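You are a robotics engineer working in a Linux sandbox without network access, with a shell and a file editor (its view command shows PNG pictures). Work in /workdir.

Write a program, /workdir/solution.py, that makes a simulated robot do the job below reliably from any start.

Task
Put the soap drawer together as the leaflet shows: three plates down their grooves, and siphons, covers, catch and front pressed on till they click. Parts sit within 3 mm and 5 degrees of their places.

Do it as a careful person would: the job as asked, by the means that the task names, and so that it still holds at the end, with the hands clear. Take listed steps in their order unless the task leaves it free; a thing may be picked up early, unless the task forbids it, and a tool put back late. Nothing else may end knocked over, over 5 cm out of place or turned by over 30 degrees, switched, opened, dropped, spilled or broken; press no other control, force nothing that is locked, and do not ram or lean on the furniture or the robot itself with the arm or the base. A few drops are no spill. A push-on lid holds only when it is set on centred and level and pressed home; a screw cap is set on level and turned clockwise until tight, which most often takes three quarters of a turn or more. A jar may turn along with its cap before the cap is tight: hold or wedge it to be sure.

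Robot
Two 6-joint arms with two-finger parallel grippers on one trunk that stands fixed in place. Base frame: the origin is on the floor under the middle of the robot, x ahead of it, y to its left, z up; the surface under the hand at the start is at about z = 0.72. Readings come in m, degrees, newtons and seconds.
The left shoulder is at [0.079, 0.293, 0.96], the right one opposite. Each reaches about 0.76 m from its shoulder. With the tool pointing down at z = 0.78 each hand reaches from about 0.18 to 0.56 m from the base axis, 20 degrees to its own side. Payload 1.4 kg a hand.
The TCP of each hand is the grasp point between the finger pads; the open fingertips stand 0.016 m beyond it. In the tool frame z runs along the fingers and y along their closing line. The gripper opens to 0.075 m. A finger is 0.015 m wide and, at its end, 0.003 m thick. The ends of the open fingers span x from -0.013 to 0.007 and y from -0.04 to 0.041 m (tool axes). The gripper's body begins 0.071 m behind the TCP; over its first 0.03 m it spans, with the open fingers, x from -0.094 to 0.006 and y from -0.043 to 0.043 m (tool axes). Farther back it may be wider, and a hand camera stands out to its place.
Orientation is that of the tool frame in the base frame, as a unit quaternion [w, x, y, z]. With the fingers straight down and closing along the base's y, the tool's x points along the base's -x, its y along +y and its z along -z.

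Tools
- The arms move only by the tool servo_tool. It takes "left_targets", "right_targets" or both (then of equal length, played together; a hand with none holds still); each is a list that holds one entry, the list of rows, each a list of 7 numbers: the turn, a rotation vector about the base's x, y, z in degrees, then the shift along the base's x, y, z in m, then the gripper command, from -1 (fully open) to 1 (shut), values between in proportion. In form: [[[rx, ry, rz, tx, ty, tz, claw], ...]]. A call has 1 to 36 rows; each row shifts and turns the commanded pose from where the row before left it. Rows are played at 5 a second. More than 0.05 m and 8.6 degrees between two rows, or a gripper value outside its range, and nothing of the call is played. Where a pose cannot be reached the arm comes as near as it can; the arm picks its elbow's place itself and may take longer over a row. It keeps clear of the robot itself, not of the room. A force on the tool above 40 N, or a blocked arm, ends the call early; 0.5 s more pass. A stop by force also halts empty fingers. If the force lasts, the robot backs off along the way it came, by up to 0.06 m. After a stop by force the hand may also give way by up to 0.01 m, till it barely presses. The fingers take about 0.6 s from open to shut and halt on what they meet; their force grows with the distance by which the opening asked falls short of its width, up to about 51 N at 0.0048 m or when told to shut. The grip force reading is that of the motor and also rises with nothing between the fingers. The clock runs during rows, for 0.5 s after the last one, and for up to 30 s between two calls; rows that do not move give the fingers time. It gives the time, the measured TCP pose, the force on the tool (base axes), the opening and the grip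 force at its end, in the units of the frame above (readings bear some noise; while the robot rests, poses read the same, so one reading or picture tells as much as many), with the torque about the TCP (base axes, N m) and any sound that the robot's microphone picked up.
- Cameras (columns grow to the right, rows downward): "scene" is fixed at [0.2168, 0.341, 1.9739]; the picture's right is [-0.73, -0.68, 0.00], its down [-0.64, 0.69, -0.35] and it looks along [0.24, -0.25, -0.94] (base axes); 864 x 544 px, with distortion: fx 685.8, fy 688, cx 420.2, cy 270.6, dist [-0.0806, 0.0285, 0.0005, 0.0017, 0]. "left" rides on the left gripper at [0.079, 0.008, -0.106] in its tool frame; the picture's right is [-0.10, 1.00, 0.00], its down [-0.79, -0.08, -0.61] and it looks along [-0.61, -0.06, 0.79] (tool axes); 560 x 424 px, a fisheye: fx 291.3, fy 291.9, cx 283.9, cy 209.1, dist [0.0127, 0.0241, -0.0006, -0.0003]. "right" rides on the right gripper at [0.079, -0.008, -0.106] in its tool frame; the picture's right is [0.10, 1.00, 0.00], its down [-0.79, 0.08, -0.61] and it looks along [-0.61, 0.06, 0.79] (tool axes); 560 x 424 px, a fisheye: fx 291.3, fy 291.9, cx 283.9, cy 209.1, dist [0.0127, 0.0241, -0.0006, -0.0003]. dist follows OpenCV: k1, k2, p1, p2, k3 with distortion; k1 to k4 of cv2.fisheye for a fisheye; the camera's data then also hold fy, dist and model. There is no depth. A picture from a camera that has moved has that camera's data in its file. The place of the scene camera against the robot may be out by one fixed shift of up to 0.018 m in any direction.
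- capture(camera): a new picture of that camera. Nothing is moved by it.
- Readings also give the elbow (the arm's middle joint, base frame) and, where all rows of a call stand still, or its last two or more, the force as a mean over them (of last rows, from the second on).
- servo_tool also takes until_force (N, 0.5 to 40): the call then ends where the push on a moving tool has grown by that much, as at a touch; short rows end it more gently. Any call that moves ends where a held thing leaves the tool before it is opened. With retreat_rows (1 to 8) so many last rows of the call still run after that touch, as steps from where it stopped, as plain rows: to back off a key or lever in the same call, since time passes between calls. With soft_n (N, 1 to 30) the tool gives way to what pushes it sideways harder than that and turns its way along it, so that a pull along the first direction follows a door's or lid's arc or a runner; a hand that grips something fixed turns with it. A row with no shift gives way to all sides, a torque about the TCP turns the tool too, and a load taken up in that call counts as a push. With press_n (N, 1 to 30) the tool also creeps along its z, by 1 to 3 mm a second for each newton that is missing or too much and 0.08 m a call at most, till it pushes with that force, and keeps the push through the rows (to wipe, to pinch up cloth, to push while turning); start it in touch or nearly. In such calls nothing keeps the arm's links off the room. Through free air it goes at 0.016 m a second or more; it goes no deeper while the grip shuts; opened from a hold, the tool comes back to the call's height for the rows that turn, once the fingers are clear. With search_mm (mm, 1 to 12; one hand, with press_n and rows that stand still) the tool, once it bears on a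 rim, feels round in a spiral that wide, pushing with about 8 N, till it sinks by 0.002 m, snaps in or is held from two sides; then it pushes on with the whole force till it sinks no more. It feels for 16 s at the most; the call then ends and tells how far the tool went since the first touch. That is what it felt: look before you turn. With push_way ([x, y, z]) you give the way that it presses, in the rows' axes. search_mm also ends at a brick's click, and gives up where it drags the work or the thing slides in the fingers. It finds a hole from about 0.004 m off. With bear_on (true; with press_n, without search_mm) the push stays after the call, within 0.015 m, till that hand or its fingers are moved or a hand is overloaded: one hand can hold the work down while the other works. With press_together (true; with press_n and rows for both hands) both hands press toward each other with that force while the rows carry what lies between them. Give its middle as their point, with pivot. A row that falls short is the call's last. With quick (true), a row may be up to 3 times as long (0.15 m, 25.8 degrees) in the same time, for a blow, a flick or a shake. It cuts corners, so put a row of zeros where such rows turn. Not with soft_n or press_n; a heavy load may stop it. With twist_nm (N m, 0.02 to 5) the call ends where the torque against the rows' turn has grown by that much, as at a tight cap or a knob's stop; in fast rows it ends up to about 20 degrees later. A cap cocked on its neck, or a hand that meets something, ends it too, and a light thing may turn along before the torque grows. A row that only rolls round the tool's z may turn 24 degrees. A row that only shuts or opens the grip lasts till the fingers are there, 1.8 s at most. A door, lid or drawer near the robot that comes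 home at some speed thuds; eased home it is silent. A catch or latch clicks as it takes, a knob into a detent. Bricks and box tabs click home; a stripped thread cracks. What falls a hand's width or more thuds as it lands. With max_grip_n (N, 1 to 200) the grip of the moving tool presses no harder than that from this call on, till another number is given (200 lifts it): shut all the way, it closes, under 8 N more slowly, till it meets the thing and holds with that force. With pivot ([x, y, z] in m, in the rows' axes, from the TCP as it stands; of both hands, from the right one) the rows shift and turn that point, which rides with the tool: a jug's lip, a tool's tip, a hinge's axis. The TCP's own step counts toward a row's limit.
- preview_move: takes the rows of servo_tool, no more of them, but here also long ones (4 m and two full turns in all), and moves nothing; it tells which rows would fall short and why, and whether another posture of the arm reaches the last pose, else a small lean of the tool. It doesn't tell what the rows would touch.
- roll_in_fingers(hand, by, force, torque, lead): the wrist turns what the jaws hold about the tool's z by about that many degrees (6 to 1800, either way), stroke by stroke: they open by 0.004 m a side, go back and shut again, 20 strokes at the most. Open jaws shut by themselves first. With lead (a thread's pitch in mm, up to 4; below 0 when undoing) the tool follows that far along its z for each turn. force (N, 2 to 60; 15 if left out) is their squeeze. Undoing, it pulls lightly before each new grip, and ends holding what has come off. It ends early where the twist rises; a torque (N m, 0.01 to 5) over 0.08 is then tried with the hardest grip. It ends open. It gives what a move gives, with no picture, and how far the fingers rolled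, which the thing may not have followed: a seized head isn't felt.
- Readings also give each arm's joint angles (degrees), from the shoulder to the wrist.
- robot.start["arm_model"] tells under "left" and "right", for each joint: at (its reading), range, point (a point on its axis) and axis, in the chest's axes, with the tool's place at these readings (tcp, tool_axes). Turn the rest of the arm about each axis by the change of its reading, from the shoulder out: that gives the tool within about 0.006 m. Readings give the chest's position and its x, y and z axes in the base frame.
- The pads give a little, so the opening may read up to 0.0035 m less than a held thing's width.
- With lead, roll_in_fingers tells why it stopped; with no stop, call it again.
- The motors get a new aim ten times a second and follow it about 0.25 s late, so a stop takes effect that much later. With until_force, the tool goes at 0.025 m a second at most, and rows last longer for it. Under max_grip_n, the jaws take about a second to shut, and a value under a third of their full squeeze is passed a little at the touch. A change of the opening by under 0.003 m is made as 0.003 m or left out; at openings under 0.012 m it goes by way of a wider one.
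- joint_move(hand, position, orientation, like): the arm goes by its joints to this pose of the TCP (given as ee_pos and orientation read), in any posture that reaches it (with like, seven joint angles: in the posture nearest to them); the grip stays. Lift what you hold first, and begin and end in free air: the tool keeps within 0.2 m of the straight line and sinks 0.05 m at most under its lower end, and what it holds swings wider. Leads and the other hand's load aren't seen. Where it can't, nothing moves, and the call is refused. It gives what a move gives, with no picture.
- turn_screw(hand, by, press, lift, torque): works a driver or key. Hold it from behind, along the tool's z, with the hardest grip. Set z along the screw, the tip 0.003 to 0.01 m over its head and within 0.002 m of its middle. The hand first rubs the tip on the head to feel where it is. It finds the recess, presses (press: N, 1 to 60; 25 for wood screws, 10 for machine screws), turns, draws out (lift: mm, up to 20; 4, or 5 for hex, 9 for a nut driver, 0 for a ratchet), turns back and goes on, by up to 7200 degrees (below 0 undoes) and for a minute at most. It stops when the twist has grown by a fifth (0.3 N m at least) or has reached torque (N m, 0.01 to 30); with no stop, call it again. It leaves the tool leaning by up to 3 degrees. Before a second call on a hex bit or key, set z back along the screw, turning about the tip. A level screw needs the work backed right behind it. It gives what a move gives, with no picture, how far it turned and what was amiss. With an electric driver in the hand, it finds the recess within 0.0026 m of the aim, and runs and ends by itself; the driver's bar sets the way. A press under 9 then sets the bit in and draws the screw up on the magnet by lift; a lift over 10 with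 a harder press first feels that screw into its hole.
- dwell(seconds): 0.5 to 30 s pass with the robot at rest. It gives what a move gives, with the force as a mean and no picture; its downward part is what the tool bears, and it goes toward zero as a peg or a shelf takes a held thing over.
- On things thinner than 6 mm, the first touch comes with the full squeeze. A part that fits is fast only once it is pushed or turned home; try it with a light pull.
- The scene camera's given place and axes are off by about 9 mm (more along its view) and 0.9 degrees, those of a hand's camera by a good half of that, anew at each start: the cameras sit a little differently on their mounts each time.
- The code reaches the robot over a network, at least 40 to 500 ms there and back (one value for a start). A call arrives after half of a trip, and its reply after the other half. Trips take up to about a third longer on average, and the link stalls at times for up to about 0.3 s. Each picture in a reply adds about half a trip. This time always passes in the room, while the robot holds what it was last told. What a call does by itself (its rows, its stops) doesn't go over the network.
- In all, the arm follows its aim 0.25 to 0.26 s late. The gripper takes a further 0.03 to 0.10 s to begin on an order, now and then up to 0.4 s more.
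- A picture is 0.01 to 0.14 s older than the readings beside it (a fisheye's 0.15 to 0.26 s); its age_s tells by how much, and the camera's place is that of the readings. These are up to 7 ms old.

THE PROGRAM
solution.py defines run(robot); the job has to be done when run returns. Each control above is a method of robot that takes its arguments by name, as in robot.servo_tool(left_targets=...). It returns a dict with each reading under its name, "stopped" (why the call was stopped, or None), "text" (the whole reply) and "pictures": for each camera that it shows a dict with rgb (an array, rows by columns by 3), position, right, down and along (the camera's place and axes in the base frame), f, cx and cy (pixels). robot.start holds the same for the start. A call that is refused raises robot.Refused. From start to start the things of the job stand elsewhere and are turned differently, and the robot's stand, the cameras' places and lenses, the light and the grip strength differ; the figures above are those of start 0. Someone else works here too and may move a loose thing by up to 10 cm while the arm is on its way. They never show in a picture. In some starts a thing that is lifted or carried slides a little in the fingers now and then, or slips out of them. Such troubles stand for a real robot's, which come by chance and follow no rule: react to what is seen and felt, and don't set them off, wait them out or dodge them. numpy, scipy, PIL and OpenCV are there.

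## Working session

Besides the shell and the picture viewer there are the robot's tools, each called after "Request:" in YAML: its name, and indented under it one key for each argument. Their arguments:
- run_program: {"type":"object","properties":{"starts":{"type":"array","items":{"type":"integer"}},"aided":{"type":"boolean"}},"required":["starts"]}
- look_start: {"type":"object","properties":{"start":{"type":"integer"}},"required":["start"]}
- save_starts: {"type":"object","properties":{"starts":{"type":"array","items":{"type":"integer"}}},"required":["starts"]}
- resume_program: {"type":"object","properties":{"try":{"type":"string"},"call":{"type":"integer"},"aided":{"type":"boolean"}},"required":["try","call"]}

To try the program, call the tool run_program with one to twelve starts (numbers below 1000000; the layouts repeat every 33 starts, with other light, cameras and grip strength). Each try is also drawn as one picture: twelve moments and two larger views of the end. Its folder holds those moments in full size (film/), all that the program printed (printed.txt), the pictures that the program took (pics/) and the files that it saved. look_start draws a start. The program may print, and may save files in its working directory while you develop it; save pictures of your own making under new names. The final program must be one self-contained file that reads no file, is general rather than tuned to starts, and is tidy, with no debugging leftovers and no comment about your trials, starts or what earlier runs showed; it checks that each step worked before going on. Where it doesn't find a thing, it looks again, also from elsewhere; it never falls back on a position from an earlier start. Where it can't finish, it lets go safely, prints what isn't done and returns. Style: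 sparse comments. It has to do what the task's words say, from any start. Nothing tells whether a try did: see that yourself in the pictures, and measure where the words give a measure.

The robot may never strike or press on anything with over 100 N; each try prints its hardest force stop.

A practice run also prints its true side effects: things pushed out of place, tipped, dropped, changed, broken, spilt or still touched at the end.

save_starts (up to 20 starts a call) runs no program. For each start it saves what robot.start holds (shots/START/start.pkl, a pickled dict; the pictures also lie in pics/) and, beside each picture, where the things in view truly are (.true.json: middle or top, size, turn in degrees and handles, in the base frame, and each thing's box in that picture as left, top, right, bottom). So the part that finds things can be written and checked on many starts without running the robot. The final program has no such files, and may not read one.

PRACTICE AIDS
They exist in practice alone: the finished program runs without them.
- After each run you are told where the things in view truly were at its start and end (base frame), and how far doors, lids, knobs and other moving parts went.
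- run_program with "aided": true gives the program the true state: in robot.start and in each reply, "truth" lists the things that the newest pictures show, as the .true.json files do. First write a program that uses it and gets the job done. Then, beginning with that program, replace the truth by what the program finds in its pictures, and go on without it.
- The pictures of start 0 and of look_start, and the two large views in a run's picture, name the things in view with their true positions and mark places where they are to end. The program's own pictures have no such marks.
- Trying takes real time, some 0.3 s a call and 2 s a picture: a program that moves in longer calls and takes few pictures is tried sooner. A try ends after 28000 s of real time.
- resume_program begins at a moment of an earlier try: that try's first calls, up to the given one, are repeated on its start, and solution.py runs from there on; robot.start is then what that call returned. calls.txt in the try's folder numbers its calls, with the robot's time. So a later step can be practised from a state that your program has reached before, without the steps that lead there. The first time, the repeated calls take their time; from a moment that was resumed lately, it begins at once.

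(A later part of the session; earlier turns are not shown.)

```bash
cd /workdir && cat src/k_job.py exp/dbg.py exp/e5.py tools/dev.py tools/plans.py tools/surv.py tools/ed.py tools/build.py tools/mj.py
```

```text
class Job:
    def __init__(self, robot):
        self.link = Link(robot)
        self.bench = Bench(self.link)
        self.planner = Planner(self.bench)
        self.arms, self.parts, self.drawer = self.link.arms, self.bench.parts, self.bench.drawer

    def travel(self, arm, goal, insist=True):
        planner = self.planner
        way = planner.way(arm, goal, planner.obstacles() + planner.rival(arm))
        if way is None and insist:
            self.rest(arm.other)
            way = planner.way(arm, goal, planner.obstacles() + planner.rival(arm))
        if way is None:
            raise Trouble(f'the {arm.name} hand has no clear way')
        if not arm.play(arm.route(way)):
            raise Trouble(f'the {arm.name} arm was stopped on its way')

    def rest(self, arm):
        self.travel(arm, pose(rot(EZ, 50 * arm.side) @ DOWN, (0.22, 0.54 * arm.side, 0.94)), insist=False)

    def observe(self, arm, points, distance, **wishes):
        goal = self.planner.vantage(arm, points, distance, **wishes)
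        if goal is not None:
            self.travel(arm, goal, insist=False)
        return goal is not None

    def make_room(self, arm, tools):
        if self.planner.free(arm, np.array(tools), self.planner.rival(arm)).min() < 0.04:
            self.rest(arm.other)

    def survey(self):
        bench = self.bench
        for arm in self.arms:
            for x, y in ((0.27, 0.28), (0.28, 0.15), (0.25, 0.4)):
                self.travel(arm, pose(rot(EY, 22) @ DOWN, (x, y * arm.side, 0.81)))
                if arm.calibrate():
                    break
            self.rest(arm)
        views = [bench.overview()]
        if not bench.locate(self.drawer, views):
            raise Trouble('the drawer is not in sight')
        for arm in self.arms:
            self.observe(arm, apply(self.drawer.T, box(-0.1, 0.1, -0.07, 0.07, 0.05, 0.05)), 0.3, lowest=0.86)
            arm.gain = white_balance(self.link.picture(arm.name))
            views += bench.look(arm)[0]
            views += self.two_views(arm, apply(bench.board.T, box(-0.12, 0.02, 0.02 * arm.side, 0.28 * arm.side, 0.05, 0.05)), 0.26, 0.85)
            self.rest(arm)
        bench.recentre(views)
        for part in self.parts:
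            bench.locate(part, views)
        return views

    def two_views(self, arm, points, distance, lowest=0):
        views, across = [], None
        for _ in range(2):
            self.observe(arm, points, distance, across=across, lowest=lowest)
            views += self.bench.look(arm)[0]
            across = points.mean(0) - views[-1].T[:3, 3]
        return views

    def find(self, part):
        for arm in self.arms:
            self.rest(arm)
        part.parent = part.local = None
        if not self.bench.locate(part, [self.bench.overview()]):
            raise Trouble(f'the {part.name} is not in sight')

    def inspect(self, part):
        """Settles from close by how a part lies."""
        middle = part.middle
        if part.shape is PLATE and part.T[2, 2] > 0.9:
            return
        arm = self.arms[int(middle[1] < 0)]
        self.rest(arm.other)
        views = self.two_views(arm, apply(part.T, part.shape.points[::len(part.shape.points) // 12]), 0.12 + part.shape.radius, 0.79)
        found = self.bench.search(part, part.kind.rests, middle, views)
        part.local, part.cov = found and found[1], doubt(1, 1)
        if not found:
            raise Trouble(f'the {part.name} has left its place')

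    def watch(self, part, *arms):
        self.bench.look(*arms, at=part)
        for thing in (part, self.drawer):
            if thing.astray:
                raise Trouble(f'the {thing.name} is not where it should be')

    def grasp(self, arm, part, grasp, *helpers):
        """Brings the open fingers round a part by sight and shuts them."""
        for move, near in ((BACK, 0.003), (np.eye(4), 0.001)):
            for _ in range(3):
                self.watch(part, arm, *helpers)
                distance, angle = gap(arm.T, part.T @ grasp.pose @ move)
                if distance < near and angle < 2:
                    break
                arm.nudge(part.T @ grasp.pose @ move, 0.9)
            if move is BACK:
                arm.nudge(part.T @ grasp.pose, step=0.007)
        arm.set_opening(0)
        if not -0.004 < arm.width - grasp.width < 0.003 or arm.width < 0.0003:
            arm.set_opening(opening_for(grasp.width))
            arm.line(arm.T @ BACK)
            raise Trouble(f'the {arm.name} hand has no hold on the {part.name}')
        part.parent, part.local, part.cov, part.grip_cost = arm, inv(grasp.pose), doubt(1, 1), grasp.cost

    def pick(self, part, step):
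        arm, grasp, part.local = step
        self.make_room(arm, [part.T @ grasp.pose, part.T @ grasp.pose @ BACK])
        arm.set_opening(opening_for(grasp.width))
        self.travel(arm, part.T @ grasp.pose @ BACK)
        self.grasp(arm, part, grasp)
        arm.nudge(shifted(arm.T, EZ * 0.04), step=0.007)
        self.watch(part, arm)

    def hand_over(self, part, step):
        giver, (taker, grasp, place) = part.parent, step
        self.make_room(giver, [place @ inv(part.local)])
        self.travel(giver, place @ inv(part.local))
        self.watch(part, giver)
        taker.set_opening(opening_for(grasp.width))
        self.travel(taker, part.T @ grasp.pose @ BACK @ BACK, insist=False)
        self.grasp(taker, part, grasp, giver)
        giver.set_opening(opening_for(giver.width))
        giver.nudge(giver.T @ BACK @ BACK, step=0.01)
        taker.touched = True
        self.watch(part, taker, giver)

    def seat(self, part, height=0.0):
        T = shifted(self.drawer.T @ part.seat, EZ * height)
        if part.shape is SIPHON:
            x = T[:3, :3].T @ part.T[:3, 0]
            T = T @ pose(rot(EZ, np.degrees(np.arctan2(x[1], x[0]))))
        return T

    def offset(self, part):
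        """How far a part is beside its seat and above it, and by how many degrees it is askew."""
        seat = self.seat(part)
        shift = apply(inv(seat), part.T[:3, 3])
        return np.hypot(*shift[:2]), shift[2], gap(seat, part.T)[1]

    def align(self, arm, part, height):
        for turn in range(8):
            self.watch(part, arm, arm.other)
            beside, above, askew = self.offset(part)
            if beside < 0.0005 + 0.0001 * turn and askew < 1 + 0.2 * turn and above < height + 0.004:
                break
            arm.nudge(self.seat(part, height) @ inv(part.local), 1 if turn == 0 else 0.7)

    def insert(self, part, step):
        arm, grasp, place = step
        travel, seated = part.kind.travel, place @ grasp.pose
        hover = shifted(seated, EZ * (travel + 0.02))
        self.make_room(arm, [seated, hover, seated @ BACK])
        self.travel(arm, hover)
        ahead = [body for T in (seated, seated @ BACK) for body in arm.hand(Frame(T), WIDE) + arm.limbs(T)]
        points = apply(shifted(place, EZ * travel), part.shape.points[::len(part.shape.points) // 16])
        arm.other.set_opening(WIDE)
        self.observe(arm.other, points, 0.14 + part.shape.radius, across=points.mean(0) - (hover @ arm.camera)[:3, 3], avoid=ahead)
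        for _ in range(4):
            self.align(arm, part, travel + 0.004)
            for height in (travel - 0.009, travel / 2 - 0.005, 0):
                arm.nudge(self.seat(part, height) @ inv(part.local))
                arm.touched = True
                self.watch(part, arm, arm.other)
                if self.offset(part)[1] > height + 0.005:
                    break
            if self.offset(part)[1] < travel - 0.007:
                break
            arm.line(shifted(arm.T, EZ * 0.008))
        else:
            raise Trouble(f'the {part.name} does not go in')
        self.press(arm, part, arm.aim(shifted(arm.T, -EZ * self.offset(part)[1])))
        self.watch(part, arm, arm.other)
        self.offset(part)
        part.attach(self.drawer)
        arm.set_opening(opening_for(arm.width))
        arm.nudge(arm.T @ BACK, step=0.007)
        self.watch(part, arm, arm.other)
        self.offset(part)

    def press(self, arm, part, read):
        clicks = self.link.clicks
        for newtons in (6, 12, 18, 24, 30):
            if not arm.push(read, -EZ * newtons) or self.link.clicks > clicks or part.clicked:
                break
        part.clicked |= self.link.clicks > clicks
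        arm.push(read, 0 * EZ)

    def assemble(self, part):
        if part.local is None:
            self.find(part)
        if part.parent is None:
            self.inspect(part)
        while part.parent is not self.drawer:
            steps = self.planner.plan(part)
            if steps is None:
                raise Trouble(f'no way was found to bring the {part.name} to its place')
            (self.pick if part.parent is None else self.hand_over if len(steps) > 1 else self.insert)(part, steps[0])
import pickle,os,time,sys
np.set_printoptions(precision=1,suppress=True,linewidth=200)
def overlay(view,bodies,scale=2,hands=False):
    im=cv2.resize((255*np.clip(view.rgb[...,::-1]/255,0,1)**.7).astype(np.uint8),None,fx=scale,fy=scale,interpolation=cv2.INTER_CUBIC)
    for b in list(bodies)+(view.robot if hands else []):
        e=Edges(view,b,list(bodies)+view.robot,most=3000)
        if not len(e.index): continue
        if b.colour: e.search(2);r,p,_=e.residuals();W=e.weight
        else: p=apply(b.T,b.shape.points[e.index]);r=W=np.zeros(len(p))
        for uv,w,m in zip(view.project(p),W,r):
            cv2.circle(im,tuple(((uv+.5)*scale*16-8).astype(int)),8,(0,255,255) if not b.colour else (0,255,0) if w>.12 and abs(m)<1.2 else (255,0,255),-1,cv2.LINE_AA,4)
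    return im
N=[0];PICS={};T0=time.time()
def fmt(T): return f'{T[:3,3]*1e3} {np.degrees(log_rot(T[:3,:3]))}'
def say(*a): print(f'[{N[0]}|{time.time()-T0:.0f}]',*a)
_call=Link.call
def call(self,tool,**k):
    N[0]+=1
    r=_call(self,tool,**k)
    if tool=='capture': PICS.update(r['pictures'])
    extra=[l for l in r['text'].split('\n') if not l.startswith(('clock','left_','right_','chest','left joints','right joints'))] if tool!='capture' else []
    if extra: say(tool,extra)
    return r
Link.call=call
_look=Bench.look
def look(self,*arms,**k):
    os.makedirs('ov',exist_ok=True)
    before=[a.T for a in arms];t=time.process_time()
    _settle=self.settle
    def settle(arms,views):
        robot,self.link.robot=self.link.robot,None;del self.settle
        state=self.link.state;self.link.state={k:v for k,v in state.items() if k!='pictures'}
        try:
            D=dict(n=N[0],board=self.board.local,arms={a.name:dict(local=a.local,cov=a.cov,camera=a.camera,gain=a.gain,error=a.error,error_cov=a.error_cov,seen_at=a.seen_at,order=a.order,opening=a.opening) for a in self.arms},state=self.link.state,
              things={b.name:(b.local,b.cov,b.parent and b.parent.name) for b in self.things()},looking=[a.name for a in arms],pics={a.name:dict(PICS[a.name],rgb=cv2.imencode('.png',np.asarray(PICS[a.name]['rgb']))[1]) for a in arms},scene=self.scene.local,clicked={p.name:p.clicked for p in self.parts})
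            pickle.dump(D,open(f'ov/{N[0]:04d}.pkl','wb'))
        finally: self.link.robot=robot;self.link.state=state
        try: return _settle(arms,views)
        finally:
            for a,v in zip(arms,views): cv2.imwrite(f'ov/{N[0]:04d}_{a.name}.jpg',overlay(v,[self.board]+self.things()))
    self.settle=settle
    views,groups=_look(self,*arms,**k)
    for a,v,b in zip(arms,views,before):
        d=twist_between(b,a.T)
        say('look',a.name,'moved',d[3:]*1e3,np.degrees(d[:3]),' '.join(f'{e.body.name.split()[-1][:4]}:{m.share:.2f}/{m.due}' for e in groups if e.view is v for m in [match([e])] if m.due>15),[p.name for p in self.parts if p.astray] or '',f'{time.process_time()-t:.1f}s')
    return views,groups
Bench.look=look
LOG=open('log.txt','w')
def say(*a): print(f'[{N[0]}|{time.time()-T0:.0f}]',*a,file=LOG,flush=True)
def traced(cls,name,show=None):
    f=getattr(cls,name)
    def g(self,*a,**k):
        if not show: say('>',name,*[x.name for x in a if hasattr(x,'name')])
        r=f(self,*a,**k)
        if show: say(name,show(self,r,*a,**k))
        return r
    setattr(cls,name,g)
for n in ('find','inspect','pick','hand_over','insert','press','rest'): traced(Job,n)
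def gtxt(s): 
    T=s.place@s.grasp.pose
    return f"{s.arm.name} w{s.grasp.width*1e3:.0f} at{s.grasp.pose[:3,3]*1e3} z{(T[:3,2]).round(2).tolist()} xz{T[2,0]:.2f} room{s.arm.solve(T)[1]:.0f}"
traced(Planner,'plan',lambda s,r,*a: r and ' | '.join(gtxt(x) for x in r))
traced(Job,'offset',lambda s,r,p: fmt(inv(s.seat(p))@p.T)+' drawer '+fmt(inv(s.bench.board.T)@s.drawer.T)+(f' F{p.parent.force} grip {fmt(p.local)}' if p.parent in s.arms else ''))
traced(Arm,'push',lambda s,r,read,f: f'{f} F{s.force} read {twist_between(read,s.read)[3:]*1e3}')
traced(Arm,'set_opening',lambda s,r,o: f'{s.name} {o*1e3:.1f} -> {s.width*1e3:.1f}')
import traceback
def run(robot):
    job=Job(robot);job.survey()
    for p in job.parts:
        try: job.assemble(p)
        except Trouble as t:
            say('TROUBLE',t)
            if p.parent in job.arms: break
            for a in job.arms: job.rest(a)
        T=[t for t in job.link.state.get('truth',[]) if p.colour in t['name'] or 'soap drawer' in t['name']]
        say('truth',[(t['name'],t['centre'],t.get('tilt'),t.get('foot_top_z')) for t in T])
import sys,json,glob,pickle,time; sys.path.insert(0,'/workdir/tools')
from load import *; load(globals()); from mont import *
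exec(open('/workdir/tools/overlay.py').read())
class Fake:
    class Refused(Exception): pass
    def __init__(s,start): s.start=start
def from_survey(d):
    D=pickle.load(open(d+'/survey.pkl','rb'));job=Job(Fake(D['start']));B=job.bench
    B.board.local=D['board'];B.drawer.local=D['drawer'];V=[];S=[*FINGERS,PALM,CAMERA,LIMB]
    for x in D['views']:
        v=View.__new__(View);v.__dict__.update(x);v.rgb=v.rgb.astype(np.float32)*np.float32([1.03,1,.98] if '008_' in d else 1);v.robot=[Body('r',S[i],None,T) for i,T in x['robot']];V.append(v)
    return job,V
def from_look(f):
    """job and the views as they were just before a look was matched"""
    D=pickle.load(open(f,'rb'));d=f.split('/ov/')[0]
    st=dict(D['state'],pictures={c:picture(f'{d}/pics/000_{c}.png') for c in ('left','right','scene')})
    job=Job(Fake(st));B=job.bench;B.board.local=D['board'];names={b.name:b for b in [B.drawer,*B.parts,*B.arms]}
    for a in job.arms: a.__dict__.update(D['arms'][a.name])
    for n,(l,c,p) in D['things'].items(): b=names[n];b.local,b.cov,b.parent=l,c,names.get(p)
    V=[]
    for n in D['looking']:
        fs=[x for x in glob.glob(f'{d}/pics/*_{n}.png')];a=names[n];want=np.array(D['state'].get('pos_'+n,[0,0,0]))
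        num=lambda x:int(x.split('/')[-1].split('_')[0])
        if 'pics' in D: pic=D['pics'][n];pic=dict(pic,rgb=cv2.imdecode(pic['rgb'],1))
        else: pic=picture(min(fs,key=lambda x:abs(num(x)-D['n'])))
        job.link.picture=lambda c:pic
        V.append(a.view())
    return job,[names[n] for n in D['looking']],V
def fmt(T): return f'{(T[:3,3]*1e3).round(1)} {np.degrees(log_rot(T[:3,:3])).round(1)}'
from dev import *
def gtxt(s): 
    T=s.place@s.grasp.pose
    return f"{s.arm.name} w{s.grasp.width*1e3:.0f} at{(s.grasp.pose[:3,3]*1e3).round().astype(int)} z{(T[:3,2]).round(1).tolist()} xz{T[2,0]:.1f} r{s.arm.solve(T)[1]:.0f}"
for d in sys.argv[1:]:
    job,V=from_survey(d);B=job.bench;P=pickle.load(open(d+'/poses.pkl','rb'));print(d)
    for p in job.parts: p.local=P.get(p.name)
    for p in job.parts:
        t=time.time();r=job.planner.plan(p);print(' ',p.name,f'{time.time()-t:.1f}s',r and ' | '.join(map(gtxt,r)),flush=True)
        if not r:
            for a in job.arms:
                for nm,(c,pl) in (('pick',job.planner.picks(a,p)),('end',job.planner.insertions(a,p,p.kind.grasps))):
                    k=c.argmin();print('     ',nm,a.name,np.isfinite(c).sum(),*([round(c[k],1),gtxt(Step(a,p.kind.grasp(k),pl[k]))] if np.isfinite(c[k]) else []))
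        p.parent,p.local=B.drawer,p.seat
from dev import *
for d in sys.argv[1:]:
    if not os.path.exists(d+'/survey.pkl'): print(d,'none');continue
    job,V=from_survey(d);B=job.bench;s=int(d.split('start')[1])%33;t=time.time()
    T=[t for f in glob.glob(f'/workdir/shots/{s}/pics/*.true.json') for t in json.load(open(f))['things']]
    c=[t for t in T if 'comb' in t['name']][0]['centre'];o=np.array([c[0]+.015,c[1]+.205,.728]);out=[]
    for p in job.parts:
        if not B.locate(p,V): out.append(p.name+' LOST');continue
        m=apply(inv(B.board.T),p.middle)+o;key=p.name.split()[-1]
        t_=min([t for t in T if key in t['name'] and p.colour in t['name']],key=lambda t:np.linalg.norm(m-t['centre']))
        R=B.board.T[:3,:3].T@p.T[:3,:3];e=np.linalg.norm(m-t_['centre'])*1e3;dt=np.degrees(np.arccos(R[2,2]))-t_['tilt']
        dy=0 if p.shape is SIPHON else wrap(np.degrees(np.arctan2(-R[1,1],-R[0,1]))-t_['yaw'])
        if e>2.5 or abs(dt)>3 or abs(dy)>3: out.append(f'{p.name} {e:.1f}mm tilt{dt:.0f} yaw{dy:.0f}')
    print(d,out,f'{time.time()-t:.0f}s',flush=True)
    pickle.dump({b.name:b.T for b in B.things()},open(d+'/poses.pkl','wb'))
    for i,v in enumerate(V): cv2.imwrite(f'{d}/ov/s{i}.jpg',overlay(v,[B.board]+B.things()))
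import glob
def sub(letter,old,new,count=1):
    p=glob.glob(f'/workdir/src/{letter}_*.py')[0] if len(letter)==1 else letter
    s=open(p).read();assert s.count(old)>=1,(p,old);assert count!=1 or s.count(old)==1,('many',p,old)
    open(p,'w').write(s.replace(old,new))
def between(letter,start,end,new):
    p=glob.glob(f'/workdir/src/{letter}_*.py')[0] if len(letter)==1 else letter
    s=open(p).read();a=s.index(start);b=s.index(end,a+1) if end else len(s)
    open(p,'w').write(s[:a]+new+s[b:])
"""build.py [upto letter] [extra file]: concatenates src into solution.py"""
import sys,glob,os
upto=sys.argv[1] if len(sys.argv)>1 else 'z'
parts=[open(f).read().strip('\n') for f in sorted(glob.glob('/workdir/src/*.py')) if os.path.basename(f)[0]<=upto]
parts+=[open(f).read().strip('\n') for f in sys.argv[2:]]
open('/workdir/solution.py','w').write('\n\n\n'.join(parts)+'\n')
compile(open('/workdir/solution.py').read(),'solution.py','exec')
import sys;sys.path.insert(0,'/workdir/tools');from mont import *
cols=int(sys.argv[1]);w=min(1120,1600//cols);fs=sys.argv[2:]
ims=[cv2.imread(f) for f in fs]
mont([cv2.resize(i,None,fx=w/i.shape[1],fy=w/i.shape[1],interpolation=cv2.INTER_AREA) for i in ims],cols,labels=[f.split('/')[-1] for f in fs])
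```

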